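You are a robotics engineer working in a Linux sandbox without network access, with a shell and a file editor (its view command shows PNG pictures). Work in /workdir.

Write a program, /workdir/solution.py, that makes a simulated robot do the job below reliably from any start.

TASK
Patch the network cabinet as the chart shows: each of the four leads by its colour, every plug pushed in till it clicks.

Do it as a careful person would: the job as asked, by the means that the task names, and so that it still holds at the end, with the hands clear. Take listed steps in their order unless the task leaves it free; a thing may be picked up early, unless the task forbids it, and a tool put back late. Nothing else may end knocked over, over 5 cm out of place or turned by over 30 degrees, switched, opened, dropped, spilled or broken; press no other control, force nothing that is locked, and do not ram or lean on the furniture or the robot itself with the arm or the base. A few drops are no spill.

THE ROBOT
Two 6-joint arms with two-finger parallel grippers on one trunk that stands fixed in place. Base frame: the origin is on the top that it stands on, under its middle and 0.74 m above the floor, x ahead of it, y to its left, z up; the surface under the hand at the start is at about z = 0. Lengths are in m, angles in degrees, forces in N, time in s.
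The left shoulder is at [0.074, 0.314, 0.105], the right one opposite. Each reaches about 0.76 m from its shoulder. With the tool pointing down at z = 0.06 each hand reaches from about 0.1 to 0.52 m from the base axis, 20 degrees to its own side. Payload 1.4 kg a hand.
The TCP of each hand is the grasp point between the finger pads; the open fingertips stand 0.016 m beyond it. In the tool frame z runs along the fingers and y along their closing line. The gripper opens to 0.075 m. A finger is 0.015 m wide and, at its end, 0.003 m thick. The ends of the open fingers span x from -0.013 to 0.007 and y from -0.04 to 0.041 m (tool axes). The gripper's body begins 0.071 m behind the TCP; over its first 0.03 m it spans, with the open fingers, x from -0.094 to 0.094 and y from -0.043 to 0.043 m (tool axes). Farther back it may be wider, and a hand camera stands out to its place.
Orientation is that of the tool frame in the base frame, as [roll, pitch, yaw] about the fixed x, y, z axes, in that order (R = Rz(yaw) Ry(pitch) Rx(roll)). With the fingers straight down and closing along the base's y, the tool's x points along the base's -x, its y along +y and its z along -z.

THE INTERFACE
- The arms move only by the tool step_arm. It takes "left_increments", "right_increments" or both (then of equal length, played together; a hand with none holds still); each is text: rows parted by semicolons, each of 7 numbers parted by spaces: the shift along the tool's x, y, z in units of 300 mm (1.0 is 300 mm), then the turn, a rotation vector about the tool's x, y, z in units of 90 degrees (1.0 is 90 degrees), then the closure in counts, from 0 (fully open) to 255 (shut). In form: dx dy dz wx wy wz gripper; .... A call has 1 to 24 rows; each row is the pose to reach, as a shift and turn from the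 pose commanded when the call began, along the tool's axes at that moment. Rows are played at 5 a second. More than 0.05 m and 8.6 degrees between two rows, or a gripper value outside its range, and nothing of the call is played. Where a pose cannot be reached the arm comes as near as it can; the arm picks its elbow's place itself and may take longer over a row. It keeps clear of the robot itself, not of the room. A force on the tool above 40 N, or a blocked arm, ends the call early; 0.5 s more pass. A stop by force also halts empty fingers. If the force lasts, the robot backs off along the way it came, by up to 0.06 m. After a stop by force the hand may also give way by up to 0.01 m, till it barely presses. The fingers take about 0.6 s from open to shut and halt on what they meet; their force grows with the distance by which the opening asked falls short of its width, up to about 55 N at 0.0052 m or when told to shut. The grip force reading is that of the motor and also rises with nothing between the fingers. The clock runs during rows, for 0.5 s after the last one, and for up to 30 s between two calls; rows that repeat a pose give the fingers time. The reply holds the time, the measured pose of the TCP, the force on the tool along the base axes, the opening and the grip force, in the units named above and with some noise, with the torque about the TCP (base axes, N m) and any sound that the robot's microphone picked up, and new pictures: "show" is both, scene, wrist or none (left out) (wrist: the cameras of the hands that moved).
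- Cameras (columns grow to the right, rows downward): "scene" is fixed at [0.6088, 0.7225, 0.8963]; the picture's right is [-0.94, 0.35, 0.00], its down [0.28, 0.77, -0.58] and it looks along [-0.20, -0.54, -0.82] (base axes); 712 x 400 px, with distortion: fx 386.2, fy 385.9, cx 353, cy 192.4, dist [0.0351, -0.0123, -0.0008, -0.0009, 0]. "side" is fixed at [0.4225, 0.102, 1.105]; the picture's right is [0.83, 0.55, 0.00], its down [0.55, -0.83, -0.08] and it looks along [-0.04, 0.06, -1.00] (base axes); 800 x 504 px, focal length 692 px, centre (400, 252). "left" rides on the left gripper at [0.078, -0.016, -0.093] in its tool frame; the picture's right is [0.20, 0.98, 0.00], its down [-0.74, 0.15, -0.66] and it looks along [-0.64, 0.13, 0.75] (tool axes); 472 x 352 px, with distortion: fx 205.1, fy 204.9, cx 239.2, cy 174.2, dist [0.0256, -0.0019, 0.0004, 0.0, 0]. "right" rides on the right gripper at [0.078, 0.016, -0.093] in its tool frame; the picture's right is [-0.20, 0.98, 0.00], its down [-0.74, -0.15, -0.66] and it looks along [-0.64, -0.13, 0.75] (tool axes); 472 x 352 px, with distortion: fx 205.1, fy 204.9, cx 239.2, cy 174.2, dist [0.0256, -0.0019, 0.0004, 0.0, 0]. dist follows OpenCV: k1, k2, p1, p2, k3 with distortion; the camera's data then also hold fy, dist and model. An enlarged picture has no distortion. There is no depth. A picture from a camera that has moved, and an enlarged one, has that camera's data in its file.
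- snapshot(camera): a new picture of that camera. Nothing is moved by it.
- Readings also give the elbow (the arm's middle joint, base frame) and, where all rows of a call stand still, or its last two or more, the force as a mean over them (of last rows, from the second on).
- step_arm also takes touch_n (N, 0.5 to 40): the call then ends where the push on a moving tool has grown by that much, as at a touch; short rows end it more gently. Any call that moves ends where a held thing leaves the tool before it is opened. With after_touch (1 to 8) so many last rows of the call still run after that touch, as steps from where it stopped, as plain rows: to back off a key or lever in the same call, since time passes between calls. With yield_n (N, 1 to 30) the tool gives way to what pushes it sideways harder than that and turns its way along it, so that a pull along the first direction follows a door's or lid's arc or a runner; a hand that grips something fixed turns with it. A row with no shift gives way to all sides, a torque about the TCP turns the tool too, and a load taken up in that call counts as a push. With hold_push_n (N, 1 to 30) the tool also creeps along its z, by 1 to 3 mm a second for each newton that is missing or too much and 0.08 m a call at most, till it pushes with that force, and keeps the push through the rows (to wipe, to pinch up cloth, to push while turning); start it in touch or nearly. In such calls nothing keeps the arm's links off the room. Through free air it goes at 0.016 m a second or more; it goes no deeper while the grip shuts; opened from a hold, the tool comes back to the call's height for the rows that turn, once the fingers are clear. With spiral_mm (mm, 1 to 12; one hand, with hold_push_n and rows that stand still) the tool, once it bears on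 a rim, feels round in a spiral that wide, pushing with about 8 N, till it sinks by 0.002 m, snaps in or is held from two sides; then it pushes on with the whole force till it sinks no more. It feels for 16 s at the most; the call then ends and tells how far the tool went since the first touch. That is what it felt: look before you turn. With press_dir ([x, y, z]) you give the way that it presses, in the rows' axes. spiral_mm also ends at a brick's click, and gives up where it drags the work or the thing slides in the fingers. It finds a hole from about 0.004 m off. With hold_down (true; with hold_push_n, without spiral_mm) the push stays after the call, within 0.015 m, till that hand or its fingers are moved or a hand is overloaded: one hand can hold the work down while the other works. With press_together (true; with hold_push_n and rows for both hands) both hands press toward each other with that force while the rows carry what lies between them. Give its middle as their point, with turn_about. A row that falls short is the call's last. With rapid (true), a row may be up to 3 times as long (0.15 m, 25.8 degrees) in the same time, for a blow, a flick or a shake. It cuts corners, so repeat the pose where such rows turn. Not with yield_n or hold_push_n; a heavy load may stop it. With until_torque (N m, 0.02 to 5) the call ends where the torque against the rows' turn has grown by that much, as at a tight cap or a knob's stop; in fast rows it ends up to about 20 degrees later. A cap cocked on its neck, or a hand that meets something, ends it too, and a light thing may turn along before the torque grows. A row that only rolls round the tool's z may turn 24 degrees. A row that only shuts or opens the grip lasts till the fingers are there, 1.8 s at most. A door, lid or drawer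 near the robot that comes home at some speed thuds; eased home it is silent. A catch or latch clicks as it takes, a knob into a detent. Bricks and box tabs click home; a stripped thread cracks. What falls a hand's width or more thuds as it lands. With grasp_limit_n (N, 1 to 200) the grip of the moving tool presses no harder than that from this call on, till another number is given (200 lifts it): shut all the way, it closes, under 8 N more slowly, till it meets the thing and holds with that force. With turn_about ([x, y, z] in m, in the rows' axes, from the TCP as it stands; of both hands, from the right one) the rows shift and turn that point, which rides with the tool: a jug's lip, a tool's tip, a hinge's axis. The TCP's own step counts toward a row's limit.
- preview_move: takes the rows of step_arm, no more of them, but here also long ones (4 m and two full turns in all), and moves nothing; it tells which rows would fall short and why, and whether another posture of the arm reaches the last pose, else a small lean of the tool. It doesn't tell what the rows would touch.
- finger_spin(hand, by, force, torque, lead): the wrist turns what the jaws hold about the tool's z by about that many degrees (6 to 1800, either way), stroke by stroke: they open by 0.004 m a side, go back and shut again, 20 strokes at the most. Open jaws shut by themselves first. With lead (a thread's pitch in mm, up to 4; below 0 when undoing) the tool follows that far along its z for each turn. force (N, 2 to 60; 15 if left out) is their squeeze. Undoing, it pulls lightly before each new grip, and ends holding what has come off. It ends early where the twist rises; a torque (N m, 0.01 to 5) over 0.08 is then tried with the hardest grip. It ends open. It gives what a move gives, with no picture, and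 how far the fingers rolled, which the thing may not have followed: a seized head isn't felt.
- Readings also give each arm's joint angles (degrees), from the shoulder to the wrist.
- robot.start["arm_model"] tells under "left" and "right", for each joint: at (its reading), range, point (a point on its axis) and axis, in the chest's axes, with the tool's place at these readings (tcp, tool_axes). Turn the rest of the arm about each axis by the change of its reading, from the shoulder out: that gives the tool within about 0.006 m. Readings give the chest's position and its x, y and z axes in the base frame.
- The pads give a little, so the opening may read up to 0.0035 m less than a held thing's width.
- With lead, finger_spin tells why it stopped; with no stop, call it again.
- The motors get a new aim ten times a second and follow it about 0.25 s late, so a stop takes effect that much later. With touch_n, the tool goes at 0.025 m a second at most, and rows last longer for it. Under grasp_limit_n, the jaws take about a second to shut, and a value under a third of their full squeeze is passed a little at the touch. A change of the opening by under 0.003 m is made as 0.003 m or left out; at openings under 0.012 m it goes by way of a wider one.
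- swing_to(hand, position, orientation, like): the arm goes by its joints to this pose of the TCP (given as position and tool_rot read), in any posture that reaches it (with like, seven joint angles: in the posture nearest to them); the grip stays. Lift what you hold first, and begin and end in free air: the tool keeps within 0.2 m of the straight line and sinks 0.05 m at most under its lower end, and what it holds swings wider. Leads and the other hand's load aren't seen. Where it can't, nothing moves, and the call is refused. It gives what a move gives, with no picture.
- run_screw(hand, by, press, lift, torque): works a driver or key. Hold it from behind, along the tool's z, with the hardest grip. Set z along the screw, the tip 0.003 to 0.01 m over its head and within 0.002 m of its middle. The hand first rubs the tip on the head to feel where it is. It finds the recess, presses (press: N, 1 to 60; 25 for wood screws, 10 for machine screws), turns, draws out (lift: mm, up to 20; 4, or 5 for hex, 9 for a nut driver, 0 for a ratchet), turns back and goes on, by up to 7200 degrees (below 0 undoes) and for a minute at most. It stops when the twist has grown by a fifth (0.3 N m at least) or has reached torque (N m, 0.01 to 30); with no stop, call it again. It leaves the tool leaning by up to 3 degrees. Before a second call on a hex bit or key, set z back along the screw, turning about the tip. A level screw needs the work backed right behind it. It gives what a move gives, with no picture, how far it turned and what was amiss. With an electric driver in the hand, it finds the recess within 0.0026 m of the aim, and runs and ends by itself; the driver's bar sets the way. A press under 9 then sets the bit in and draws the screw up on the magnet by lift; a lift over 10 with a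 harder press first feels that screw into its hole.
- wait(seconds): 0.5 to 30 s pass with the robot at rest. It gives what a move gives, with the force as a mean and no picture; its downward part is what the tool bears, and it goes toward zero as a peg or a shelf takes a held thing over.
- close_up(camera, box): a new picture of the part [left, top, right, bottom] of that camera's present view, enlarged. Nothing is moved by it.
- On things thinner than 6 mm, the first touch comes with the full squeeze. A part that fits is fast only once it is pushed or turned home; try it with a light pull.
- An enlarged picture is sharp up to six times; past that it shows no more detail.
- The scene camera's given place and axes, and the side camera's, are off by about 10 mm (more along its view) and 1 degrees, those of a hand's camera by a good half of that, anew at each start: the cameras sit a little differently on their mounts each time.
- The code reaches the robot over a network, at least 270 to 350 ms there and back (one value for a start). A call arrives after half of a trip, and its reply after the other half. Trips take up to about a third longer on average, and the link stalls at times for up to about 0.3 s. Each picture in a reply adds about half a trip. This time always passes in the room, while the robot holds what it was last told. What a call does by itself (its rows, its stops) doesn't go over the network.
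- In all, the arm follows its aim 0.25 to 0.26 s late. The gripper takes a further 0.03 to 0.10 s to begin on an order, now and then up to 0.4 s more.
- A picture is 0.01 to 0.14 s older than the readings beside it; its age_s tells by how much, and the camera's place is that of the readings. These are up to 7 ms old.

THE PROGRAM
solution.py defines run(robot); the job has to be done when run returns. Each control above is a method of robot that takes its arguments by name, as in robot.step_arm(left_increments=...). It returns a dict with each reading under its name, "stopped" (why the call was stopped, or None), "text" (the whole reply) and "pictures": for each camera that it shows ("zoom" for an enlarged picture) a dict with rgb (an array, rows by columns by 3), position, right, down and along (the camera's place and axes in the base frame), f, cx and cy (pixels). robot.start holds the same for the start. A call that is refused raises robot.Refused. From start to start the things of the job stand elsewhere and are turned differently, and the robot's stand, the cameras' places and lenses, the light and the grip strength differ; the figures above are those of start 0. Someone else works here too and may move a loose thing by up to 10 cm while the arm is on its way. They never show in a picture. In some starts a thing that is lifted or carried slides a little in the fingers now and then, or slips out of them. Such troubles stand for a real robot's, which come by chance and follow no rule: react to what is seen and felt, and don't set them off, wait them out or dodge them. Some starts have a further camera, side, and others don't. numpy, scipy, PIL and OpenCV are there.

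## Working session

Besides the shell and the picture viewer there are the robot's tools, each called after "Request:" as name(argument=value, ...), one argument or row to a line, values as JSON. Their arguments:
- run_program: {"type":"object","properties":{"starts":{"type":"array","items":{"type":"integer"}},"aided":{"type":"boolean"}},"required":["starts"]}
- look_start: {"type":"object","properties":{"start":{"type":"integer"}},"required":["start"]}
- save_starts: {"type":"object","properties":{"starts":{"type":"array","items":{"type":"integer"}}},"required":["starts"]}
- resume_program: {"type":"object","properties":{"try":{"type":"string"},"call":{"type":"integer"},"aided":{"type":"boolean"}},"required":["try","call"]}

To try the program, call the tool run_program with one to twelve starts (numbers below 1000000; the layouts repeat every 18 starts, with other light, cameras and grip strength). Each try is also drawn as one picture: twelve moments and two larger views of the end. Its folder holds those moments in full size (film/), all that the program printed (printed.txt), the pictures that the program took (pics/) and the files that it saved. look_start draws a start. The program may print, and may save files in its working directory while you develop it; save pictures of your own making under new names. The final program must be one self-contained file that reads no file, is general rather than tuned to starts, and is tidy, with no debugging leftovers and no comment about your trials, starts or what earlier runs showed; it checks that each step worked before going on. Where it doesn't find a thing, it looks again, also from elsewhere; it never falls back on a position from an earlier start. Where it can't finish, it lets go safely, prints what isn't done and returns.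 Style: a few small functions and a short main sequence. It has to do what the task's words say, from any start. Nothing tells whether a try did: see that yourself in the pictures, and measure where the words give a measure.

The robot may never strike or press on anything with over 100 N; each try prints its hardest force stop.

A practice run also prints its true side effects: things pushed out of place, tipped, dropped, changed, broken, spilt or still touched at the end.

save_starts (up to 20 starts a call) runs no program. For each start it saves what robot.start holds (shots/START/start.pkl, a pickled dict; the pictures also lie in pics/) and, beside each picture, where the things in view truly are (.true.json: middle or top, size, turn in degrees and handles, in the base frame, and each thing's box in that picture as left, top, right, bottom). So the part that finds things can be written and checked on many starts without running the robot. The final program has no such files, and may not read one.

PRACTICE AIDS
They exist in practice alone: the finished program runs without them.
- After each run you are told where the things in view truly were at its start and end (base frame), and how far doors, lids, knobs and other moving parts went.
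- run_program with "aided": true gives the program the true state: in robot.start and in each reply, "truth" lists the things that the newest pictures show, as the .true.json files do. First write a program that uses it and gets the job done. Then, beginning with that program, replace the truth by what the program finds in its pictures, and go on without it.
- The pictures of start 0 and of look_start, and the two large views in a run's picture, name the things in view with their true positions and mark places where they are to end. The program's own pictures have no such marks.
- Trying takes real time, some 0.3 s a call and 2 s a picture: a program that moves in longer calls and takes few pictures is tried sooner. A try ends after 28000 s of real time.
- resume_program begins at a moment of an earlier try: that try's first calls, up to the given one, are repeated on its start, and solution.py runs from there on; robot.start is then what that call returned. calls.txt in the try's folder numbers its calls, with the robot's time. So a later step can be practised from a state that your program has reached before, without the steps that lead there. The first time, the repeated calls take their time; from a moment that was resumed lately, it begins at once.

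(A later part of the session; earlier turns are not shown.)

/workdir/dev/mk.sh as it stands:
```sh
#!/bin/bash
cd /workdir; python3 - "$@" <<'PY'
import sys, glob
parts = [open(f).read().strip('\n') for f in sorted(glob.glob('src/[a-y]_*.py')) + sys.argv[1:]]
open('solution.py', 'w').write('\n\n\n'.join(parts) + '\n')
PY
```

```bash
cd /workdir; dev/mk.sh; for d in runs/072_*; do echo "# $d"; grep -E "black|mouth|dab|press|!!|tilt" $d/notes.txt | sed -E 's/ +/ /g; s/\. / /g; s/\[ /[/' | tr '\n' ';' | cut -c1-900; echo; done
```

```text
# runs/072_start115
57 black DC OUT;92 !! connect: the fingers do not get down to the plug;104 black DC OUT;137 !! connect: the fingers do not get down to the plug;149 black DC OUT;256 mouth [-2.4 -0.3 -2 ] lean 23;264 dab [-1.3 0.2 -0.2];272 dab [3.6 -0.2 0.4];280 dab [-3 0.2 0.7];289 dab [-0.2 3.1 0.4];298 dab [-0.6 -2.5 -0.9];306 press [-1 -1 -6.] SNAP;308 black POWER;

# runs/072_start146
61 black DC OUT;118 mouth [0.6 0.4 0.9] lean 23;127 dab [1.2 0 -0.5];136 dab [3.3 0.4 -0.6];144 dab [-2.9 0.2 -1.5];189 press [-2 3 -10.] SNAP;191 black POWER;256 mouth [-4.8 0.2 -3.9] lean 29;266 dab [-0.1 0.7 -4.8];269 press [-0 1 -8.] SNAP;284 !! All four leads are patched.;

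# runs/072_start149
57 black DC OUT;120 mouth [0.5 -0.7 0.4] lean 31;129 dab [-1 -0.3 -1.1];138 press [1 -0 -8.] SNAP;140 black POWER;226 mouth [1.6 -0.5 -0.4] lean 40;235 dab [-0.2 -0.5 -0.3];245 dab [1.8 0.4 -2.9];303 press [-1 -1 -11.] ;333 mouth [0.2 -0 -0.3] lean 34;343 dab [-2 0.3 -3.4];376 press [-2 1 -8.] SNAP;391 !! All four leads are patched.;

# runs/072_start153
57 black DC OUT;117 mouth [-1.3 -0.7 -1.3] lean 37;125 dab [-0.8 -0.2 -0.3];135 dab [0.8 -0.1 -3.8];140 press [1 1 -8.] SNAP;142 black POWER;198 mouth [-2.4 0.3 -2 ] lean 31;207 dab [-1.1 0.3 -3.6];221 press [-1 -1 -7.] SNAP;236 !! All four leads are patched.;

# runs/072_start180
49 black DC OUT;137 mouth [-1.3 1.3 -0.5] lean 29;145 dab [-0.2 -0.4 -1 ];155 press [1 1 -9.] SNAP;157 black POWER;211 mouth [-3.7 0.4 -3.1] lean 19;220 dab [-1.8 -0.1 -2.9];267 press [-1 -0 -7.] SNAP;282 !! All four leads are patched.;

# runs/072_start185
57 black DC OUT;123 mouth [1.2 -0 0.1] lean 29;131 dab [-1.4 -0.2 -0.4];142 dab [0.5 -1.2 -4.4];146 press [-0 -1 -9.] SNAP;148 black POWER;258 mouth [0.4 -0.5 -0.9] lean 32;266 dab [-0.5 0 -0.7];280 dab [0.7 -0.5 -4.9];283 press [0 -1 -8.] SNAP;298 !! All four leads are patched.;

# runs/072_start187
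57 black DC OUT;168 mouth [-1.7 0.1 -1.3] lean 36;177 dab [-1.3 -1.4 -1.2];191 dab [1 -0.9 -4.9];196 press [0 -1 -8.] SNAP;198 black POWER;241 !! connect: the plug has slid too far between the fingers;260 black POWER;342 mouth [-5 0 -4.1] lean 34;352 dab [-2.2 -0.1 -4.3];367 press [-3 -0 -7.] SNAP;382 !! All four leads are patched.;

# runs/072_start55
55 black DC OUT;121 mouth [-0.8 0.7 -0.5] lean 35;129 dab [-0.1 -0.5 -1.1];137 press [2 1 -9.] SNAP;139 black POWER;196 mouth [-1 1.6 -0.8] lean 24;206 dab [-0.7 -1.3 -4.9];209 press [0 -1 -8.] SNAP;224 !! All four leads are patched.;
```

```bash
cd /workdir; ls; wc -l src/*.py solution.py; dev/mk.sh && python3 tmp/lint.py
```

```text
bak
dev
pics
runs
shots
solution.py
src
start0
tmp
   207 src/a_geometry.py
   190 src/b_hand.py
   130 src/c_cabinet.py
   118 src/d_calibrate.py
   136 src/e_plug.py
   140 src/f_room.py
   102 src/g_survey.py
   173 src/h_search.py
   299 src/i_handle.py
   170 src/j_plug_in.py
    79 src/y_main.py
  1746 solution.py
  3490 total
undefined set() unused {'run'}
```

```bash
cd /workdir; cat src/i_handle.py src/y_main.py
```

```text
# ------------------------------------------------------------------ taking a plug

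LIGHT, EASY, FIRM = 4, 14, 50  # grips: a plug turns freely in the light one, and a socket can right it in the easy one
HEAVY = 7.5  # N, more than it takes to lift a lead
OPEN = 28  # the fingers' gap around a plug
ESCAPES = ((70, -20, 0), (-70, 25, 0), (50, -10, 70), (50, -10, -70), (110, -20, 0))  # ways out of a loop: ahead, lean, turn


def pinching(point, axes):
    """The tool's pose with its pinch at a point."""
    return Pose(point - axes @ PINCH, axes)


def above(pose):
    """The pose from which the fingers come down to a grasp."""
    return (pose + 14 * Z) @ Pose(-12 * Z)


class Grasp:
    """A way to take a lying plug. It is cheap with the camera over the nose, the hand about upright and room to spare."""

    def __init__(self, reverse, skew, lean, aside, hold, room):
        self.turn, self.lean, self.aside, (self.along, self.gap, cost), self.room = reverse + skew, lean, aside, hold, room
        self.awkward = reverse or self.along != HOLDS[0][0] or lean > 15  # it only serves to lay the plug anew
        self.cost = (cost + 35 * bool(self.awkward) + abs(lean) / 2 + max(lean, 0) / 2 + abs(aside)
                     + abs(skew) * (.4 + (OPEN - self.gap) / 10) + 10 * (3 - room))

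    def pose(self, plug):
        facing = heading(plug.R[:, 0]) + self.turn
        return pinching(plug(self.along * X), rotation(self.aside * upright(0, 0, facing).R[:, 0]) @ tool_axes(facing, self.lean))

    def fits(self, cell, pose):
        """Whether the fingers have room all the way from open to shut, so that no wall is between them."""
        edges = np.vstack([finger_edges(gap) for gap in range(self.gap, -1, -5)])
        return cell.room(pose(edges)).min() > self.room and cell.allows(pose, -5) and cell.allows(above(pose))

    def sweep(self, plug):
        """Points that the fingertips come down on and pass over."""
        return grid(Pose(plug(self.along * X), upright(0, 0, heading(plug.R[:, 0]) + self.turn).R), 7, self.gap / 2 + 4, 1)


class Slide(Grasp):
    """In place of a grasp, the shut fingers press on a plug that lies by a wall and draw it clear."""

    def pose(self, plug):
        return super().pose(plug) + 11 * Z

    def fits(self, cell, pose):
        return pose.p[2] < FACE and cell.way_out(pose.p) is not None and super().fits(cell, pose)

    def carry_out(self, cell, plug):
        hand, pose = cell.hand, self.pose(plug)
        cell.failed.append(pose)
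        hand.closure = closure_for(0)
        cell.travel(above(pose), 0)
        lower_to(hand, pose, 11, 17 + plug.p[2])
        hand.line(hand.target + 42 * cell.way_out(pose.p), 4)
        let_go(hand)


HOLDS = ((-6, OPEN, 0), (-6, 21, 4), (8, OPEN, 4), (8, 21, 8), (20, 20, 16), (-27, 21, 12), (-27, 14, 18))  # place along the plug, gap, cost
GRASPS = [Grasp(*each) for each in product((0, 180), (0, -14, 14, -28, 28), (0, -10, 6, -22, 14, 26, 38), (0, -8, 8, -17, 17), HOLDS, (3, .5))]
GRASPS += [Slide(*each) for each in product((0, 180), (0,), (0, -20, 20), (0, -10, 10), ((0, 0, 8),), (3, .5))]
CABLE_GRASPS = [Grasp(*each) for each in product((0, 180), (0, -25, 25), (0, -20, 25), (0,), ((0, OPEN, 0), (0, 20, 8)), (3,))]


def best_grasp(cell, plug, grasps=GRASPS, inertia=0):
    """The cheapest grasp that has room and that the arm can get to, with its cost.

    Leads in the way and failures make it dearer, and `inertia` for each degree that the hand has to turn.
    """
    covered, here, refused = litter(cell, plug), cell.hand.target, []

    def cost(grasp):
        pose = grasp.pose(plug)
        tried = sum(np.exp(-(np.divide(pose.apart(each), (10, 25)) ** 2).sum()) for each in cell.failures_near(plug.p))
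        return grasp.cost + 500 * covered(grasp.sweep(plug)) + 50 * tried + inertia * here.apart(pose)[1]

    for grasp in sorted(grasps, key=cost):
        pose = grasp.pose(plug)
        if len(refused) < 20 and all(pose.apart(each)[1] > 15 for each in refused) and grasp.fits(cell, pose):
            if cell.route([above(pose), pose], LOW):
                return grasp, cost(grasp)
            refused.append(pose)
    return None, np.inf


def best_plug(cell, colour, near=None, inertia=0):
    """Of the lead's free plugs in sight, the one that is best to take, and its grasp; or None. One `near` a point is preferred."""
    def way(plug):
        return np.linalg.norm(plug.p - cell.cabinet.p) / 4 + (0 if near is None else np.linalg.norm(plug.p - near) / 2)

    plugs = (plug for plug in plugs_in_sight(cell, colour, near) if len(cell.failures_near(plug.p, cell.shifted)) < 3)
    most = 1 if inertia or cell.sockets_with(colour) else 2
    choices = [(plug, *best_grasp(cell, plug, GRASPS, inertia)) for plug in islice(plugs, most)]
    plug, grasp, _ = min(choices, key=lambda each: each[2] + way(each[0]), default=(None,) * 3)
    return grasp and (plug, grasp)


def approach(cell, colour, plug, grasp):
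    """Brings the open fingers over a plug. Gives the plug's pose as seen from there, and the grasp."""
    hand = cell.hand
    try:
        for attempt in range(5):
            last, pose, hand.closure = plug.p, grasp.pose(plug), closure_for(grasp.gap)
            hover = pose + 35 * Z if cell.allows(pose + 35 * Z) and cell.route([pose + 35 * Z], LOW) else above(pose)
            cell.travel(hover, CRUISE if hand.pose.apart(hover)[0] > 60 else 0)
            plug, grasp = best_plug(cell, colour, last, attempt / 6) or (None, None)
            if not plug:
                raise Trouble('the plug is gone or cannot be reached')
            cell.last_seen[colour] = plug.p
            if np.less(grasp.pose(plug).apart(pose), (9, 20)).all() or attempt > 1 and np.linalg.norm(plug.p - last) < 6:
                return plug, grasp
        raise Trouble('the plug does not stay where it is seen')
    except Trouble:
        cell.failed.append(pose)
        raise


def lower_to(hand, pose, force, way):
    hand.line(pose + 14 * Z)
    if hand.force[2] > 12:
        raise Trouble('the fingers have met something above the plug')
    hand.settle(pose + 14 * Z, 1.2, 3)
    hand.push(force, way)


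def grip_at(hand, pose):
    lower_to(hand, pose, 12, 19)
    hand.line(hand.target + max(hand.pose.p[2] - hand.target.p[2], 0) * Z)
    if hand.pose.p[2] > pose.p[2] + 7:
        raise Trouble('the fingers do not get down to the plug')
    hand.grip(0, FIRM)


def by_edges(colour, gap):
    return gap > (12.3 if colour == 'black' else 14.7)


def take(cell, colour, plug, grasp):
    """Sets the fingers down around a plug, grips it and lifts it. One that lies on an edge is gripped again from aside."""
    hand, pose = cell.hand, grasp.pose(plug)
    cell.failed.append(pose)
    hand.closure = closure_for(grasp.gap)
    cell.travel(above(pose), 0)
    grip_at(hand, pose)
    for aside in (20, -20, 13, -13):
        tilted = pinching(pose(PINCH), rotation(aside * level(pose.R[:, 0])) @ pose.R)
        if by_edges(colour, hand.gap) and not grasp.awkward and grasp.fits(cell, tilted):
            hand.grip(max(grasp.gap, 24))
            grip_at(hand, tilted)
    hand.line(hand.target + 20 * Z, 10)
    if hand.force[2] < -HEAVY:
        hand.line(pose, 5)
        hand.grip(grasp.gap + 3)
        raise Trouble('the fingers have caught something heavier than a lead')
    if not .8 < hand.gap < 19:
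        raise Trouble('the fingers have missed the plug')
    hand.load = np.array([*FINGERTIPS, *pose.local(plug([33 * X, -24 * X]))])
    cell.failed.pop()


def let_go(hand):
    hand.grip(OPEN)
    hand.load = FINGERTIPS
    hand.line(hand.target @ Pose(-35 * Z), 10)


def rises(cell):
    """Lifts the hand in steps through the heights at which a lead that hangs on it would go taut. Tells whether it has got through."""
    hand, start = cell.hand, cell.hand.target
    for height in range(max(int(start.p[2]) + 18, 118), 185, 18):
        cell.travel(cell.raised(start, height) or hand.target, 0)
        if hand.force[2] < -HEAVY:
            cell.travel(start, 0)
            return False
    return True


def come_clear(cell):
    """Lifts the hand out of the arches of the leads. If one has caught on it, the hand first slips out from under it."""
    here = cell.hand.target
    if len(cell.plugged) < 2 or not inside(cell.cabinet.local(here.p), TRAY, 60) or rises(cell):
        return
    for forth, lean, turn in ESCAPES:
        pose = Pose(here.p + forth * level(here.R[:, 0]), tool_axes(heading(here.R[:, 0]) + turn, lean))
        pose = cell.raised(pose, 95)
        if pose and cell.allows(pose) and cell.route([pose], 0):
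            cell.travel(pose, 0)
            if rises(cell):
                return
    raise Trouble('a lead has caught on the hand')


def lay_down(cell, colour, axes, nose, height=8):
    """Lays the held plug beside the cabinet where it is easy to take. At the tool's `axes` its nose has the heading `nose`."""
    hand, last = cell.hand, cell.last_seen.get(colour, cell.hand.pose.p)
    places = [cell.cabinet((u, v, 6)) for u in range(-300, 301, 20) for v in range(-240, 91, 30)]
    places = [place for place in places if np.linalg.norm(place - last) > 25 and cell.room(place) > 45
              and np.linalg.norm(place - SHOULDER[hand.side]) > 210]
    covered, options = litter(cell), []
    for place in places:
        cost = (np.linalg.norm(place - last) + 600 * covered(grid(Pose(place), 36, 36, 3)) + 2.5 * max(60 - cell.room(place), 0)
                + sum(3 * max(np.linalg.norm(place - each) - 200, 0) for each in cell.sockets_with(colour)))
        for turn in range(-180, 180, 15):
            if abs(wrap(nose + turn - cell.homeward(place))) < 70:
                goal, again = pinching(place + (height - 6) * Z, rotation(turn * Z) @ axes), pinching(place, tool_axes(nose + turn, 0))
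                options.append((cost + abs(turn) / 2 + 6 * max(16 - hand.margin(again + 35 * Z), 0), goal, again))
    goals = ((goal, again) for _, goal, again in sorted(options, key=lambda option: option[0])
             if cell.allows(again, 15) and cell.allows(goal, -5) and cell.allows(goal + 25 * Z))
    for goal, again in islice(goals, 60):
        if cell.route([goal + 20 * Z, goal, goal @ Pose(-45 * Z), again, again + 60 * Z], LOW - 15):
            cell.travel(goal + 20 * Z, LOW - 15)
            hand.push(12, 20)
            cell.last_seen[colour] = goal(PINCH) * (1, 1, 0)
            break
    let_go(hand)


class Held:
    """The plug between the fingers: its pose in the tool's frame, as last seen."""

    def __init__(self, cell, colour, expected):
        self.cell, self.hand, self.colour = cell, cell.hand, colour
        self.measure(expected)

    def measure(self, expected):
        """Looks at the plug: here, or else over the bare table. A black one does not show against the cabinet."""
        cell, hand = self.cell, self.hand
        if hand.gap < 9 or by_edges(self.colour, hand.gap):
            raise Trouble('the plug is not flat between the fingers')
        self.rolled = self.colour != 'black' and hand.gap < 12.3  # gripped by its broad faces
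        self.parts = plug_parts(self.colour, self.rolled)
        here = hand.target
        elsewhere = (pinching(cell.cabinet((u, v, 75)), here.R) for u in (-250, -200, 200, 250) for v in (20, -60, -140))
        elsewhere = (pose for pose in sorted(elsewhere, key=lambda pose: here.apart(pose)[0])
                     if hand.target.apart(pose)[0] > 45 and cell.allows(pose, 10) and cell.route([pose], LOW))
        for attempt in range(3):
            camera, middle = (cell.cabinet.local(hand.pose(point)) for point in (hand.mount.p, (0, 0, 22)))
            behind = camera + (middle - camera) * np.outer(camera[2] - (0, FACE), 1 / (camera - middle)[2])
            if self.colour != 'black' or not inside(behind, TRAY, 15).any() or attempt == 2:
                self.pose = fit_held(hand.look(hand.pose((0, 0, 18)), 3.2), self.colour, self.parts, expected)
                if self.pose:
                    self.tip, self.angle = self.pose(self.parts[2][:, 0].max() * X), droop(self.pose)
                    hand.load = np.array([*FINGERTIPS, self.tip, self.pose(-24 * X)])
                    return
            cell.travel(next(elsewhere, here), LOW)
        raise Trouble('the plug does not sit well in the fingers')

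    def tip_at(self, point, facing, tilt=0):
        """The tool's pose that has the plug's tip at a point and its nose `tilt` from straight down."""
        axes = tool_axes(facing, self.angle - tilt)
        return Pose(point - axes @ self.tip, axes)


def shift_lead(cell, colour, views):
    """Takes a lead by its cable and lays it beside the cabinet."""
    hand, cloud, cell.shifted = cell.hand, lead_cloud(cell, colour, views), len(cell.failed)
    for piece in cable_pieces(cloud) if len(cloud) else ():
        cell.view = min(views, key=lambda view: np.linalg.norm(view.project(piece.p) - view.centre * (1, .5)))
        grasp, cost = best_grasp(cell, piece, CABLE_GRASPS)
        if cost < 65:
            cell.travel(above(grasp.pose(piece)))
            take(cell, colour, piece, grasp)
            hand.load = np.array([*FINGERTIPS, 65 * Z])
            cell.last_seen[colour] = cell.cabinet((np.copysign(260, cell.cabinet.local(piece.p)[0]), 20, 0))
            return lay_down(cell, colour, tool_axes(0, 0), 0, 15)


def choose_plug(cell, colour, name):
    """Looks for the free plugs of a lead until it sees one that can be taken; gives it and the grasp."""
    near = cell.last_seen.get(colour, cell.cabinet((np.copysign(260, SOCKETS[name][0]), -70, 0)))
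    first = len(cell.hand.views)
    for anchor in cell.sockets_with(colour):
        near = anchor + (near - anchor) * min(1, 190 / np.linalg.norm(near - anchor))
    come_clear(cell)
    for pose in islice(viewpoints(cell, near), 10):
        cell.travel(pose)
        choice = best_plug(cell, colour)
        if choice:
            return choice
    shift_lead(cell, colour, cell.hand.views[first:])
    raise Trouble('no free plug lay so that it could be taken')


def fetch(cell, colour, name):
    """Finds a free plug of the lead and takes it. One that lies awkwardly is first laid anew."""
    for _ in range(4):
        plug, grasp = approach(cell, colour, *choose_plug(cell, colour, name))
        if isinstance(grasp, Slide):
            grasp.carry_out(cell, plug)
            continue
        take(cell, colour, plug, grasp)
        if not grasp.awkward:
            return Held(cell, colour, droop(grasp.pose(plug).inverse() @ plug))
        lay_down(cell, colour, grasp.pose(plug).R, heading(plug.R[:, 0]) + (grasp.turn + 90) % 180 - 90)
    raise Trouble('the plug keeps lying awkwardly')


# ------------------------------------------------------------------ the job

ORDER = ('green', 'red', 'yellow', 'black')  # from the middle of the cabinet outward


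def attempted(step, *arguments):
    """Runs a step and tells whether it has worked."""
    try:
        step(*arguments)
    except (Trouble, ValueError, cv2.error) as trouble:
        print('%s: %s' % (step.__name__, trouble))
        return False
    return True


def connect(cell, colour, name):
    """Puts a free plug of the lead into a socket."""
    held = fetch(cell, colour, name)
    for attempt in range(3):
        turn_nose_down(cell, held)
        if insert(cell, held, name, attempt):
            cell.plugged[name], cell.failed, cell.shifted = colour, [], 0
            return withdraw(cell)
        held.measure(held.angle)
    raise Trouble('the plug does not click in')


def free_hand(cell, colour):
    """Lays down what the fingers hold and lifts the hand clear."""
    hand = cell.hand
    attempted(hand.line, hand.target + 15 * Z, 8)
    hand.steady()
    if not (hand.closure == 255 and hand.gap > .8 and attempted(lay_down, cell, colour, tool_axes(0, -20), 0, 26)):
        attempted(let_go, hand)


def follow_cabinet(cell):
    """Looks at the cabinet and takes up its new place if it has been moved."""
    score, guess = guess_cabinet(cell.hand.look())
    view = cell.hand.look((guess if score > .5 else cell.cabinet).p + FACE * Z, 1.7)
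    sockets = {name: pixel for name, pixel in find_sockets(view, guess, 15).items() if name not in cell.plugged} if score > .5 else {}
    if len(sockets) > 1:
        fit = least_squares(lambda x: np.r_[socket_errors(view, guess @ upright(*x), sockets, view.pose), x / 10], np.zeros(3))
        found = guess @ upright(*fit.x)
        if abs(fit.fun).max() < 2 and np.greater(found.apart(cell.cabinet), (5, 2)).any():
            cell.cabinet = found
    return view


def inspect(cell):
    """Draws the arm back, looks at the cabinet and forgets the plugs that are no longer in their sockets."""
    come_clear(cell)
    cell.travel(next(viewpoints(cell, cell.cabinet.p), cell.hand.tool_at(lookout(cell.hand, cell.cabinet.p, CRUISE))))
    view = follow_cabinet(cell)
    for name, colour in list(cell.plugged.items()):
        _, shade, hidden = sight(view, colour, .41)
        body = grid(Pose(cell.socket(name) + 16 * Z, view.pose.R), 6, 8, 1)
        seen = view.sample((~hidden).astype(np.float32), body)
        if seen.mean() > .3 and np.average(view.sample(shade, body), weights=seen) < .25:
            del cell.plugged[name]


def run(robot):
    try:
        cell, plan = survey(robot)
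    except Trouble as trouble:
        return print('No lead is patched: %s.' % trouble)
    wanted = {name: colour for colour in ORDER for name in plan[colour]}
    for _ in range(3):
        for name, _ in product(wanted, range(6)):
            if name not in cell.plugged and not attempted(connect, cell, wanted[name], name):
                free_hand(cell, wanted[name])
                attempted(inspect, cell)
        attempted(inspect, cell)
        if cell.plugged == wanted:
            return print('All four leads are patched.')
    print('Not done:', ', '.join('%s plug in %s' % (colour, name) for name, colour in wanted.items() if name not in cell.plugged))
```

```bash
cd /workdir; cp solution.py bak/solution_073.py; rm -rf bak/src_073; cp -r src bak/src_073; md5sum solution.py
```

```text
d6c87d3855d4e6b4e7537777556ef979  solution.py
```

Request:
run_program(
  starts=[198,199,200,201,202,203,204,205,206,207,208,209],
)

```text
start 198: the program ran to its end; ended at 1009 s after 943 calls; force stops 0; side effects: none; picture: runs/073_start198/film.png
truly, at the start (base frame, m): yellow lead middle [0.531, 0.318, 0.003]; yellow plug middle [0.501, 0.425, 0.006], turned -153.0 degrees; yellow plug middle [0.462, 0.405, 0.006], turned -153.0 degrees; green lead middle [0.632, 0.413, 0.003]; green plug middle [0.574, 0.507, 0.006], turned -137.0 degrees; green plug middle [0.542, 0.476, 0.006], turned -137.0 degrees; red lead middle [0.192, 0.008, 0.003]; red plug middle [0.133, 0.101, 0.006], turned -136.0 degrees; red plug middle [0.101, 0.07, 0.006], turned -136.0 degrees; black lead middle [0.257, -0.179, 0.003]; black plug middle [0.167, -0.119, 0.006], turned -112.0 degrees; black plug middle [0.15, -0.16, 0.006], turned -112.0 degrees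; patch chart middle [0.591, -0.086, 0.133], turned -137.0 degrees; network cabinet middle [0.381, 0.13, 0.021], turned -139.0 degrees
truly, at the end (base frame, m): yellow lead middle [0.476, 0.196, 0.157]; yellow plug middle [0.424, 0.22, 0.055], turned -139.0 degrees; yellow plug middle [0.496, 0.17, 0.055], turned -138.0 degrees; green lead middle [0.467, 0.143, 0.1]; green plug middle [0.383, 0.184, 0.056], turned -139.0 degrees; green plug middle [0.426, 0.109, 0.055], turned -139.0 degrees; red lead middle [0.358, 0.086, 0.13]; red plug middle [0.392, 0.08, 0.055], turned -140.0 degrees; red plug middle [0.341, 0.148, 0.055], turned -139.0 degrees; black lead middle [0.318, 0.056, 0.153]; black plug middle [0.335, 0.031, 0.056], turned -138.0 degrees; black plug middle [0.291, 0.105, 0.056], turned -49.0 degrees; network cabinet middle [0.382, 0.13, 0.021], turned -139.0 degrees; patch chart middle [0.591, -0.086, 0.133], turned -137.0 degrees
All four leads are patched.

start 199: the program ran to its end; ended at 7982 s after 8007 calls; force stops 15, the hardest at 64 N; side effects: none; picture: runs/073_start199/film.png
truly, at the start (base frame, m): yellow lead middle [0.273, -0.112, 0.003]; yellow plug middle [0.164, -0.132, 0.006], turned -68.0 degrees; yellow plug middle [0.18, -0.173, 0.006], turned -68.0 degrees; green lead middle [0.22, 0.038, 0.003]; green plug middle [0.116, 0.001, 0.006], turned -59.0 degrees; green plug middle [0.139, -0.037, 0.006], turned -59.0 degrees; red lead middle [0.327, -0.628, 0.003]; red plug middle [0.219, -0.605, 0.006], turned -91.0 degrees; red plug middle [0.219, -0.649, 0.006], turned -91.0 degrees; black lead middle [0.162, -0.645, 0.003]; black plug middle [0.077, -0.579, 0.006], turned -83.0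 degrees; black plug middle [0.082, -0.623, 0.006], turned -83.0 degrees; patch chart middle [0.499, -0.332, 0.133], turned -98.0 degrees; network cabinet middle [0.241, -0.385, 0.021], turned -99.0 degrees
truly, at the end (base frame, m): yellow lead middle [0.18, -0.418, 0.064]; yellow plug middle [0.164, -0.422, 0.055], turned 102.0 degrees; yellow plug middle [0.244, -0.385, 0.055], turned -79.0 degrees; green lead middle [0.205, -0.49, 0.056]; green plug middle [0.236, -0.528, 0.024], turned 6.0 degrees; green plug middle [0.262, -0.475, 0.055], turned -79.0 degrees; red lead middle [0.214, -0.585, 0.043]; red plug middle [0.264, -0.53, 0.06], turned -99.0 degrees; red plug middle [0.133, -0.582, 0.009], turned -169.0 degrees; black lead middle [0.281, -0.599, 0.061]; black plug middle [0.285, -0.592, 0.057], turned -49.0 degrees; black plug middle [0.199, -0.594, 0.056], turned -18.0 degrees; patch chart middle [0.499, -0.332, 0.133], turned -98.0 degrees; network cabinet middle [0.221, -0.503, 0.021], turned -79.0 degrees
ngers have met something above the plug
connect: the arm was stopped on its way
connect: the arm was stopped on its way
connect: the arm was stopped on its way
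connect: the fingers have met something above the plug
connect: the plug is gone or cannot be reached
connect: the plug is gone or cannot be reached
connect: the arm was stopped on its way
connect: the plug is gone or cannot be reached
connect: the fingers have met something above the plug
connect: the arm was stopped on its way
connect: the arm was stopped on its way
connect: the arm was stopped on its way
connect: the plug is gone or cannot be reached
connect: the plug is gone or cannot be reached
connect: the plug is gone or cannot be reached
connect: the plug is gone or cannot be reached
connect: the hand is held up by something
connect: the fingers do not get down to the plug
connect: the fingers have met something above the plug
connect: the plug is gone or cannot be reached
connect: the plug is gone or cannot be reached
connect: the plug is gone or cannot be reached
connect: the arm was stopped on its way
connect: the fingers have met something above the plug
connect: the fingers do not get down to the plug
connect: the arm was stopped on its way
connect: the fingers have met something above the plug
connect: the fingers have met something above the plug
connect: the fingers do not get down to the plug
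connect: the plug does not stay where it is seen
connect: the plug is gone or cannot be reached
connect: the arm was stopped on its way
connect: the plug is gone or cannot be reached
connect: the plug is gone or cannot be reached
connect: the plug is gone or cannot be reached
connect: the plug is gone or cannot be reached
connect: the plug is gone or cannot be reached
connect: the plug is gone or cannot be reached
connect: the plug is gone or cannot be reached
connect: the plug is gone or cannot be reached
connect: the plug is gone or cannot be reached
connect: the plug is gone or cannot be reached
connect: the plug is gone or cannot be reached
connect: the plug is gone or cannot be reached
connect: the plug is gone or cannot be reached
connect: the plug is gone or cannot be reached
connect: the plug is gone or cannot be reached
connect: the plug is gone or cannot be reached
connect: the plug is gone or cannot be reached
Not done: green plug in BEDROOM, green plug in 1, red plug in WALL PAD, red plug in 2, yellow plug in LINE IN, yellow plug in UPLINK, black plug in DC OUT, black plug in POWER

start 200: the program ran to its end; ended at 930 s after 778 calls; force stops 0; side effects: none; picture: runs/073_start200/film.png
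truly, at the start (base frame, m): yellow lead middle [0.659, 0.252, 0.003]; yellow plug middle [0.589, 0.337, 0.006], turned -129.0 degrees; yellow plug middle [0.561, 0.303, 0.006], turned -129.0 degrees; green lead middle [0.554, 0.399, 0.003]; green plug middle [0.48, 0.479, 0.006], turned -130.0 degrees; green plug middle [0.452, 0.445, 0.006], turned -130.0 degrees; red lead middle [0.291, -0.029, 0.003]; red plug middle [0.206, 0.041, 0.006], turned -118.0 degrees; red plug middle [0.185, 0.002, 0.006], turned -118.0 degrees; black lead middle [0.188, -0.117, 0.003]; black plug middle [0.123, -0.03, 0.006], turned -132.0 degrees; black plug middle [0.094, -0.063, 0.006], turned -132.0 degrees; network cabinet middle [0.403, 0.156, 0.021], turned -119.0 degrees; patch chart middle [0.648, -0.027, 0.133], turned -145.0 degrees
truly, at the end (base frame, m): yellow lead middle [0.469, 0.245, 0.157]; yellow plug middle [0.412, 0.254, 0.055], turned -119.0 degrees; yellow plug middle [0.496, 0.232, 0.055], turned -119.0 degrees; green lead middle [0.444, 0.195, 0.113]; green plug middle [0.385, 0.206, 0.055], turned -119.0 degrees; green plug middle [0.453, 0.152, 0.055], turned -118.0 degrees; red lead middle [0.391, 0.176, 0.133]; red plug middle [0.359, 0.157, 0.055], turned -120.0 degrees; red plug middle [0.43, 0.111, 0.055], turned -117.0 degrees; black lead middle [0.366, 0.056, 0.153]; black plug middle [0.395, 0.046, 0.057], turned -118.0 degrees; black plug middle [0.328, 0.1, 0.057], turned -29.0 degrees; network cabinet middle [0.403, 0.156, 0.021], turned -119.0 degrees
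All four leads are patched.

start 201: the program ran to its end; ended at 1958 s after 1742 calls; force stops 1, the hardest at 42 N; side effects: none; picture: runs/073_start201/film.png
truly, at the start (base frame, m): yellow lead middle [0.514, 0.333, 0.014]; yellow plug middle [0.475, 0.434, 0.006], turned -149.0 degrees; yellow plug middle [0.437, 0.412, 0.006], turned -149.0 degrees; green lead middle [0.59, 0.28, 0.003]; green plug middle [0.573, 0.389, 0.006], turned -160.0 degrees; green plug middle [0.532, 0.374, 0.006], turned -160.0 degrees; red lead middle [0.245, -0.013, 0.003]; red plug middle [0.165, 0.062, 0.006], turned -122.0 degrees; red plug middle [0.142, 0.025, 0.006], turned -122.0 degrees; black lead middle [0.234, -0.196, 0.003]; black plug middle [0.207, -0.091, 0.006], turned -154.0 degrees; black plug middle [0.167, -0.11, 0.006], turned -154.0 degrees; network cabinet middle [0.4, 0.191, 0.021], turned -135.0 degrees; patch chart middle [0.699, 0.007, 0.133], turned -141.0 degrees
truly, at the end (base frame, m): yellow lead middle [0.442, 0.393, 0.072]; yellow plug middle [0.394, 0.351, 0.055], turned -127.0 degrees; yellow plug middle [0.476, 0.32, 0.055], turned 57.0 degrees; green lead middle [0.444, 0.269, 0.098]; green plug middle [0.422, 0.244, 0.055], turned -123.0 degrees; green plug middle [0.362, 0.306, 0.055], turned 53.0 degrees; red lead middle [0.352, 0.194, 0.077]; red plug middle [0.396, 0.207, 0.055], turned -125.0 degrees; red plug middle [0.329, 0.26, 0.055], turned -125.0 degrees; black lead middle [0.335, 0.133, 0.063]; black plug middle [0.353, 0.147, 0.057], turned -126.0 degrees; black plug middle [0.293, 0.207, 0.057], turned -35.0 degrees; network cabinet middle [0.374, 0.254, 0.021], turned -125.0 degrees
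connect: the plug has slid too far between the fingers
connect: the arm was stopped on its way
lay_down: the arm was stopped on its way
connect: the plug does not sit well in the fingers
connect: the plug does not sit well in the fingers
connect: the plug does not sit well in the fingers
connect: the plug does not sit well in the fingers
connect: the plug is gone or cannot be reached
connect: the plug does not sit well in the fingers
connect: the plug does not sit well in the fingers
All four leads are patched.

start 202: the program ran to its end; ended at 842 s after 728 calls; force stops 0; side effects: none; picture: runs/073_start202/film.png
truly, at the start (base frame, m): yellow lead middle [0.348, -0.021, 0.003]; yellow plug middle [0.261, 0.047, 0.006], turned -116.0 degrees; yellow plug middle [0.241, 0.007, 0.006], turned -116.0 degrees; green lead middle [0.47, 0.075, 0.003]; green plug middle [0.383, 0.136, 0.006], turned -122.0 degrees; green plug middle [0.36, 0.099, 0.006], turned -122.0 degrees; red lead middle [0.356, -0.504, 0.003]; red plug middle [0.249, -0.476, 0.006], turned -93.0 degrees; red plug middle [0.247, -0.52, 0.006], turned -93.0 degrees; black lead middle [0.228, -0.429, 0.003]; black plug middle [0.122, -0.449, 0.006], turned -67.0 degrees; black plug middle [0.139, -0.49, 0.006], turned -67.0 degrees; network cabinet middle [0.297, -0.218, 0.021], turned -113.0 degrees; patch chart middle [0.59, -0.179, 0.133], turned -93.0 degrees
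truly, at the end (base frame, m): yellow lead middle [0.388, -0.081, 0.081]; yellow plug middle [0.296, -0.119, 0.055], turned -113.0 degrees; yellow plug middle [0.382, -0.133, 0.055], turned -112.0 degrees; green lead middle [0.368, -0.165, 0.072]; green plug middle [0.274, -0.169, 0.055], turned -113.0 degrees; green plug middle [0.346, -0.217, 0.055], turned -112.0 degrees; red lead middle [0.293, -0.212, 0.146]; red plug middle [0.328, -0.259, 0.055], turned -111.0 degrees; red plug middle [0.253, -0.22, 0.055], turned 66.0 degrees; black lead middle [0.309, -0.284, 0.112]; black plug middle [0.228, -0.28, 0.057], turned 157.0 degrees; black plug middle [0.299, -0.327, 0.057], turned -113.0 degrees; network cabinet middle [0.297, -0.218, 0.021], turned -113.0 degrees; patch chart middle [0.59, -0.179, 0.133], turned -93.0 degrees
All four leads are patched.

start 203: the program ran to its end; ended at 907 s after 799 calls; force stops 0; side effects: none; picture: runs/073_start203/film.png
truly, at the start (base frame, m): yellow lead middle [0.208, -0.05, 0.003]; yellow plug middle [0.129, -0.127, 0.006], turned -34.0 degrees; yellow plug middle [0.165, -0.152, 0.006], turned -34.0 degrees; green lead middle [0.163, 0.137, 0.003]; green plug middle [0.126, 0.033, 0.006], turned -8.0 degrees; green plug middle [0.17, 0.026, 0.006], turned -8.0 degrees; red lead middle [0.68, -0.257, 0.003]; red plug middle [0.589, -0.312, 0.006], turned -54.0 degrees; red plug middle [0.615, -0.348, 0.006], turned -54.0 degrees; black lead middle [0.532, -0.394, 0.003]; black plug middle [0.425, -0.424, 0.006], turned -45.0 degrees; black plug middle [0.456, -0.455, 0.006], turned -45.0 degrees; network cabinet middle [0.44, -0.16, 0.021], turned -61.0 degrees; patch chart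 middle [0.684, -0.021, 0.133], turned -46.0 degrees
truly, at the end (base frame, m): yellow lead middle [0.405, -0.088, 0.151]; yellow plug middle [0.362, -0.1, 0.055], turned 120.0 degrees; yellow plug middle [0.425, -0.04, 0.055], turned -63.0 degrees; green lead middle [0.436, -0.111, 0.131]; green plug middle [0.388, -0.148, 0.055], turned -62.0 degrees; green plug middle [0.47, -0.121, 0.055], turned -61.0 degrees; red lead middle [0.507, -0.193, 0.121]; red plug middle [0.491, -0.16, 0.055], turned -61.0 degrees; red plug middle [0.415, -0.197, 0.055], turned -62.0 degrees; black lead middle [0.532, -0.277, 0.098]; black plug middle [0.527, -0.226, 0.056], turned -62.0 degrees; black plug middle [0.446, -0.253, 0.056], turned -62.0 degrees; network cabinet middle [0.44, -0.16, 0.021], turned -61.0 degrees
All four leads are patched.

start 204: the program ran to its end; ended at 851 s after 722 calls; force stops 0; side effects: none; picture: runs/073_start204/film.png
truly, at the start (base frame, m): yellow lead middle [0.259, 0.083, 0.003]; yellow plug middle [0.211, -0.014, 0.006], turned -18.0 degrees; yellow plug middle [0.253, -0.028, 0.006], turned -18.0 degrees; green lead middle [0.186, 0.133, 0.003]; green plug middle [0.108, 0.055, 0.006], turned -33.0 degrees; green plug middle [0.144, 0.03, 0.006], turned -33.0 degrees; red lead middle [0.515, -0.288, 0.003]; red plug middle [0.45, -0.38, 0.006], turned -14.0 degrees; red plug middle [0.492, -0.391, 0.006], turned -14.0 degrees; black lead middle [0.567, -0.458, 0.003]; black plug middle [0.479, -0.52, 0.006], turned -43.0 degrees; black plug middle [0.511, -0.55, 0.006], turned -43.0 degrees; network cabinet middle [0.335, -0.213, 0.021], turned -44.0 degrees; patch chart middle [0.496, 0.024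, 0.133], turned -55.0 degrees
truly, at the end (base frame, m): yellow lead middle [0.316, -0.176, 0.101]; yellow plug middle [0.242, -0.179, 0.055], turned 137.0 degrees; yellow plug middle [0.286, -0.103, 0.056], turned -46.0 degrees; green lead middle [0.326, -0.13, 0.105]; green plug middle [0.282, -0.217, 0.055], turned -44.0 degrees; green plug middle [0.352, -0.167, 0.055], turned -43.0 degrees; red lead middle [0.398, -0.227, 0.116]; red plug middle [0.384, -0.199, 0.055], turned -44.0 degrees; red plug middle [0.322, -0.256, 0.055], turned -44.0 degrees; black lead middle [0.418, -0.269, 0.154]; black plug middle [0.438, -0.251, 0.057], turned -45.0 degrees; black plug middle [0.369, -0.3, 0.057], turned 45.0 degrees; network cabinet middle [0.335, -0.213, 0.021], turned -44.0 degrees; patch chart middle [0.496, 0.024, 0.133], turned -55.0 degrees
All four leads are patched.

start 205: the program ran to its end; ended at 1095 s after 987 calls; force stops 0; side effects: none; picture: runs/073_start205/film.png
truly, at the start (base frame, m): yellow lead middle [0.259, 0.102, 0.003]; yellow plug middle [0.179, 0.027, 0.006], turned -35.0 degrees; yellow plug middle [0.215, 0.001, 0.006], turned -35.0 degrees; green lead middle [0.152, 0.183, 0.003]; green plug middle [0.055, 0.13, 0.006], turned -50.0 degrees; green plug middle [0.084, 0.097, 0.006], turned -50.0 degrees; red lead middle [0.387, -0.294, 0.003]; red plug middle [0.297, -0.294, 0.006], turned -20.0 degrees; red plug middle [0.338, -0.309, 0.006], turned -20.0 degrees; black lead middle [0.742, -0.297, 0.003]; black plug middle [0.634, -0.286, 0.006], turned -84.0 degrees; black plug middle [0.638, -0.329, 0.006], turned -84.0 degrees; network cabinet middle [0.374, -0.114, 0.021], turned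 -47.0 degrees; patch chart middle [0.587, 0.089, 0.133], turned -37.0 degrees
truly, at the end (base frame, m): yellow lead middle [0.312, -0.063, 0.15]; yellow plug middle [0.284, -0.077, 0.055], turned 134.0 degrees; yellow plug middle [0.33, -0.002, 0.055], turned -47.0 degrees; green lead middle [0.368, -0.107, 0.15]; green plug middle [0.321, -0.117, 0.055], turned 135.0 degrees; green plug middle [0.393, -0.069, 0.055], turned -49.0 degrees; red lead middle [0.419, -0.18, 0.07]; red plug middle [0.425, -0.102, 0.055], turned -47.0 degrees; red plug middle [0.359, -0.156, 0.055], turned -47.0 degrees; black lead middle [0.457, -0.178, 0.153]; black plug middle [0.475, -0.156, 0.057], turned -47.0 degrees; black plug middle [0.404, -0.203, 0.057], turned 42.0 degrees; network cabinet middle [0.374, -0.115, 0.021], turned -47.0 degrees
connect: the plug does not stay where it is seen
All four leads are patched.

start 206: the program ran to its end; ended at 948 s after 797 calls; force stops 1, the hardest at 41 N; side effects: none; picture: runs/073_start206/film.png
truly, at the start (base frame, m): yellow lead middle [0.602, 0.276, 0.003]; yellow plug middle [0.563, 0.38, 0.006], turned -148.0 degrees; yellow plug middle [0.526, 0.356, 0.006], turned -148.0 degrees; green lead middle [0.635, 0.496, 0.003]; green plug middle [0.544, 0.558, 0.006], turned -113.0 degrees; green plug middle [0.527, 0.517, 0.006], turned -113.0 degrees; red lead middle [0.26, 0.013, 0.003]; red plug middle [0.191, 0.099, 0.006], turned -130.0 degrees; red plug middle [0.163, 0.065, 0.006], turned -130.0 degrees; black lead middle [0.14, 0.0, 0.003]; black plug middle [0.094, 0.098, 0.006], turned -143.0 degrees; black plug middle [0.059, 0.072, 0.006], turned -143.0 degrees; network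 cabinet middle [0.401, 0.185, 0.021], turned -129.0 degrees; patch chart middle [0.67, 0.078, 0.133], turned -141.0 degrees
truly, at the end (base frame, m): yellow lead middle [0.478, 0.258, 0.158]; yellow plug middle [0.428, 0.28, 0.055], turned -129.0 degrees; yellow plug middle [0.507, 0.242, 0.055], turned -129.0 degrees; green lead middle [0.461, 0.207, 0.123]; green plug middle [0.393, 0.237, 0.055], turned -129.0 degrees; green plug middle [0.449, 0.171, 0.055], turned -128.0 degrees; red lead middle [0.387, 0.112, 0.108]; red plug middle [0.42, 0.136, 0.055], turned -130.0 degrees; red plug middle [0.358, 0.194, 0.055], turned -129.0 degrees; black lead middle [0.339, 0.071, 0.138]; black plug middle [0.373, 0.079, 0.057], turned -129.0 degrees; black plug middle [0.318, 0.144, 0.057], turned -39.0 degrees; network cabinet middle [0.402, 0.185, 0.021], turned -129.0 degrees
All four leads are patched.

start 207: the program ran to its end; ended at 2446 s after 1796 calls; force stops 0; side effects: none; picture: runs/073_start207/film.png
truly, at the start (base frame, m): yellow lead middle [0.235, -0.052, 0.003]; yellow plug middle [0.15, -0.113, 0.006], turned -54.0 degrees; yellow plug middle [0.176, -0.148, 0.006], turned -54.0 degrees; green lead middle [0.253, 0.15, 0.003]; green plug middle [0.153, 0.103, 0.006], turned -53.0 degrees; green plug middle [0.179, 0.067, 0.006], turned -54.0 degrees; red lead middle [0.44, -0.3, 0.003]; red plug middle [0.338, -0.342, 0.006], turned -57.0 degrees; red plug middle [0.362, -0.378, 0.006], turned -57.0 degrees; black lead middle [0.57, -0.347, 0.003]; black plug middle [0.477, -0.402, 0.006], turned -48.0 degrees; black plug middle [0.506, -0.435, 0.006], turned -48.0 degrees; network cabinet middle [0.425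, -0.099, 0.021], turned -70.0 degrees; patch chart middle [0.616, 0.088, 0.133], turned -43.0 degrees
truly, at the end (base frame, m): yellow lead middle [0.416, 0.021, 0.069]; yellow plug middle [0.372, -0.058, 0.055], turned -74.0 degrees; yellow plug middle [0.447, -0.015, 0.055], turned -73.0 degrees; green lead middle [0.452, -0.05, 0.107]; green plug middle [0.386, -0.112, 0.055], turned -73.0 degrees; green plug middle [0.472, -0.104, 0.055], turned -73.0 degrees; red lead middle [0.547, -0.222, 0.065]; red plug middle [0.485, -0.148, 0.055], turned -74.0 degrees; red plug middle [0.455, -0.268, 0.013], turned 2.0 degrees; black lead middle [0.484, -0.229, 0.132]; black plug middle [0.505, -0.218, 0.057], turned -73.0 degrees; black plug middle [0.42, -0.227, 0.056], turned 16.0 degrees; network cabinet middle [0.434, -0.135, 0.021], turned -74.0 degrees
connect: the plug has slid too far between the fingers
lay_down: the arm was stopped on its way
connect: no free plug lay so that it could be taken
connect: no free plug lay so that it could be taken
connect: no free plug lay so that it could be taken
connect: no free plug lay so that it could be taken
connect: no free plug lay so that it could be taken
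connect: no free plug lay so that it could be taken
connect: no free plug lay so that it could be taken
connect: the plug is gone or cannot be reached
connect: the fingers have caught something heavier than a lead
connect: the plug is gone or cannot be reached
connect: no free plug lay so that it could be taken
connect: the plug is gone or cannot be reached
connect: no free plug lay so that it could be taken
connect: the plug is gone or cannot be reached
connect: no free plug lay so that it could be taken
connect: the plug is gone or cannot be reached
connect: no free plug lay so that it could be taken
Not done: red plug in 2

start 208: the program ran to its end; ended at 806 s after 717 calls; force stops 0; side effects: none; picture: runs/073_start208/film.png
truly, at the start (base frame, m): yellow lead middle [0.139, -0.046, 0.003]; yellow plug middle [0.096, -0.147, 0.006], turned -31.0 degrees; green lead middle [0.213, 0.129, 0.003]; green plug middle [0.127, 0.06, 0.006], turned -40.0 degrees; green plug middle [0.16, 0.032, 0.006], turned -40.0 degrees; red lead middle [0.653, -0.224, 0.003]; red plug middle [0.564, -0.275, 0.006], turned -57.0 degrees; red plug middle [0.588, -0.312, 0.006], turned -57.0 degrees; black lead middle [0.62, -0.41, 0.003]; black plug middle [0.519, -0.45, 0.006], turned -57.0 degrees; black plug middle [0.543, -0.487, 0.006], turned -57.0 degrees; network cabinet middle [0.374, -0.15, 0.021], turned -70.0 degrees; patch chart middle [0.629, 0.029, 0.133], turned -46.0 degrees
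truly, at the end (base frame, m): yellow lead middle [0.35, -0.042, 0.157]; yellow plug middle [0.306, -0.079, 0.055], turned -70.0 degrees; yellow plug middle [0.378, -0.03, 0.055], turned -69.0 degrees; green lead middle [0.38, -0.093, 0.151]; green plug middle [0.325, -0.13, 0.055], turned -69.0 degrees; green plug middle [0.41, -0.116, 0.055], turned -70.0 degrees; red lead middle [0.402, -0.131, 0.129]; red plug middle [0.426, -0.159, 0.056], turned -68.0 degrees; red plug middle [0.344, -0.182, 0.056], turned 109.0 degrees; black lead middle [0.432, -0.242, 0.151]; black plug middle [0.451, -0.229, 0.056], turned -69.0 degrees; black plug middle [0.367, -0.243, 0.058], turned 20.0 degrees; network cabinet middle [0.375, -0.15, 0.021], turned -70.0 degrees
All four leads are patched.

start 209: the program ran to its end; ended at 973 s after 841 calls; force stops 0; side effects: none; picture: runs/073_start209/film.png
truly, at the start (base frame, m): yellow lead middle [0.304, 0.115, 0.003]; yellow plug middle [0.203, 0.071, 0.006], turned -55.0 degrees; yellow plug middle [0.228, 0.035, 0.006], turned -55.0 degrees; green lead middle [0.095, 0.014, 0.003]; green plug middle [0.055, -0.089, 0.006], turned -10.0 degrees; green plug middle [0.098, -0.097, 0.006], turned -10.0 degrees; red lead middle [0.546, -0.332, 0.003]; red plug middle [0.464, -0.406, 0.006], turned -36.0 degrees; red plug middle [0.5, -0.432, 0.006], turned -36.0 degrees; black lead middle [0.561, -0.443, 0.003]; black plug middle [0.466, -0.495, 0.006], turned -50.0 degrees; black plug middle [0.494, -0.529, 0.006], turned -50.0 degrees; network cabinet middle [0.329, -0.189, 0.021], turned -54.0 degrees; patch chart middle [0.596, 0.0, 0.133], turned -50.0 degrees
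truly, at the end (base frame, m): yellow lead middle [0.312, -0.148, 0.114]; yellow plug middle [0.244, -0.139, 0.055], turned 127.0 degrees; yellow plug middle [0.3, -0.072, 0.055], turned -55.0 degrees; green lead middle [0.295, -0.203, 0.102]; green plug middle [0.276, -0.184, 0.055], turned -54.0 degrees; green plug middle [0.354, -0.146, 0.055], turned -54.0 degrees; red lead middle [0.402, -0.212, 0.077]; red plug middle [0.38, -0.183, 0.055], turned -54.0 degrees; red plug middle [0.309, -0.228, 0.055], turned -55.0 degrees; black lead middle [0.397, -0.254, 0.155]; black plug middle [0.424, -0.245, 0.059], turned -55.0 degrees; black plug middle [0.347, -0.28, 0.057], turned 35.0 degrees; network cabinet middle [0.329, -0.188, 0.021], turned -54.0 degrees; patch chart middle [0.596, 0.0, 0.133], turned -50.0 degrees
connect: the plug is not flat between the fingers
All four leads are patched.
```

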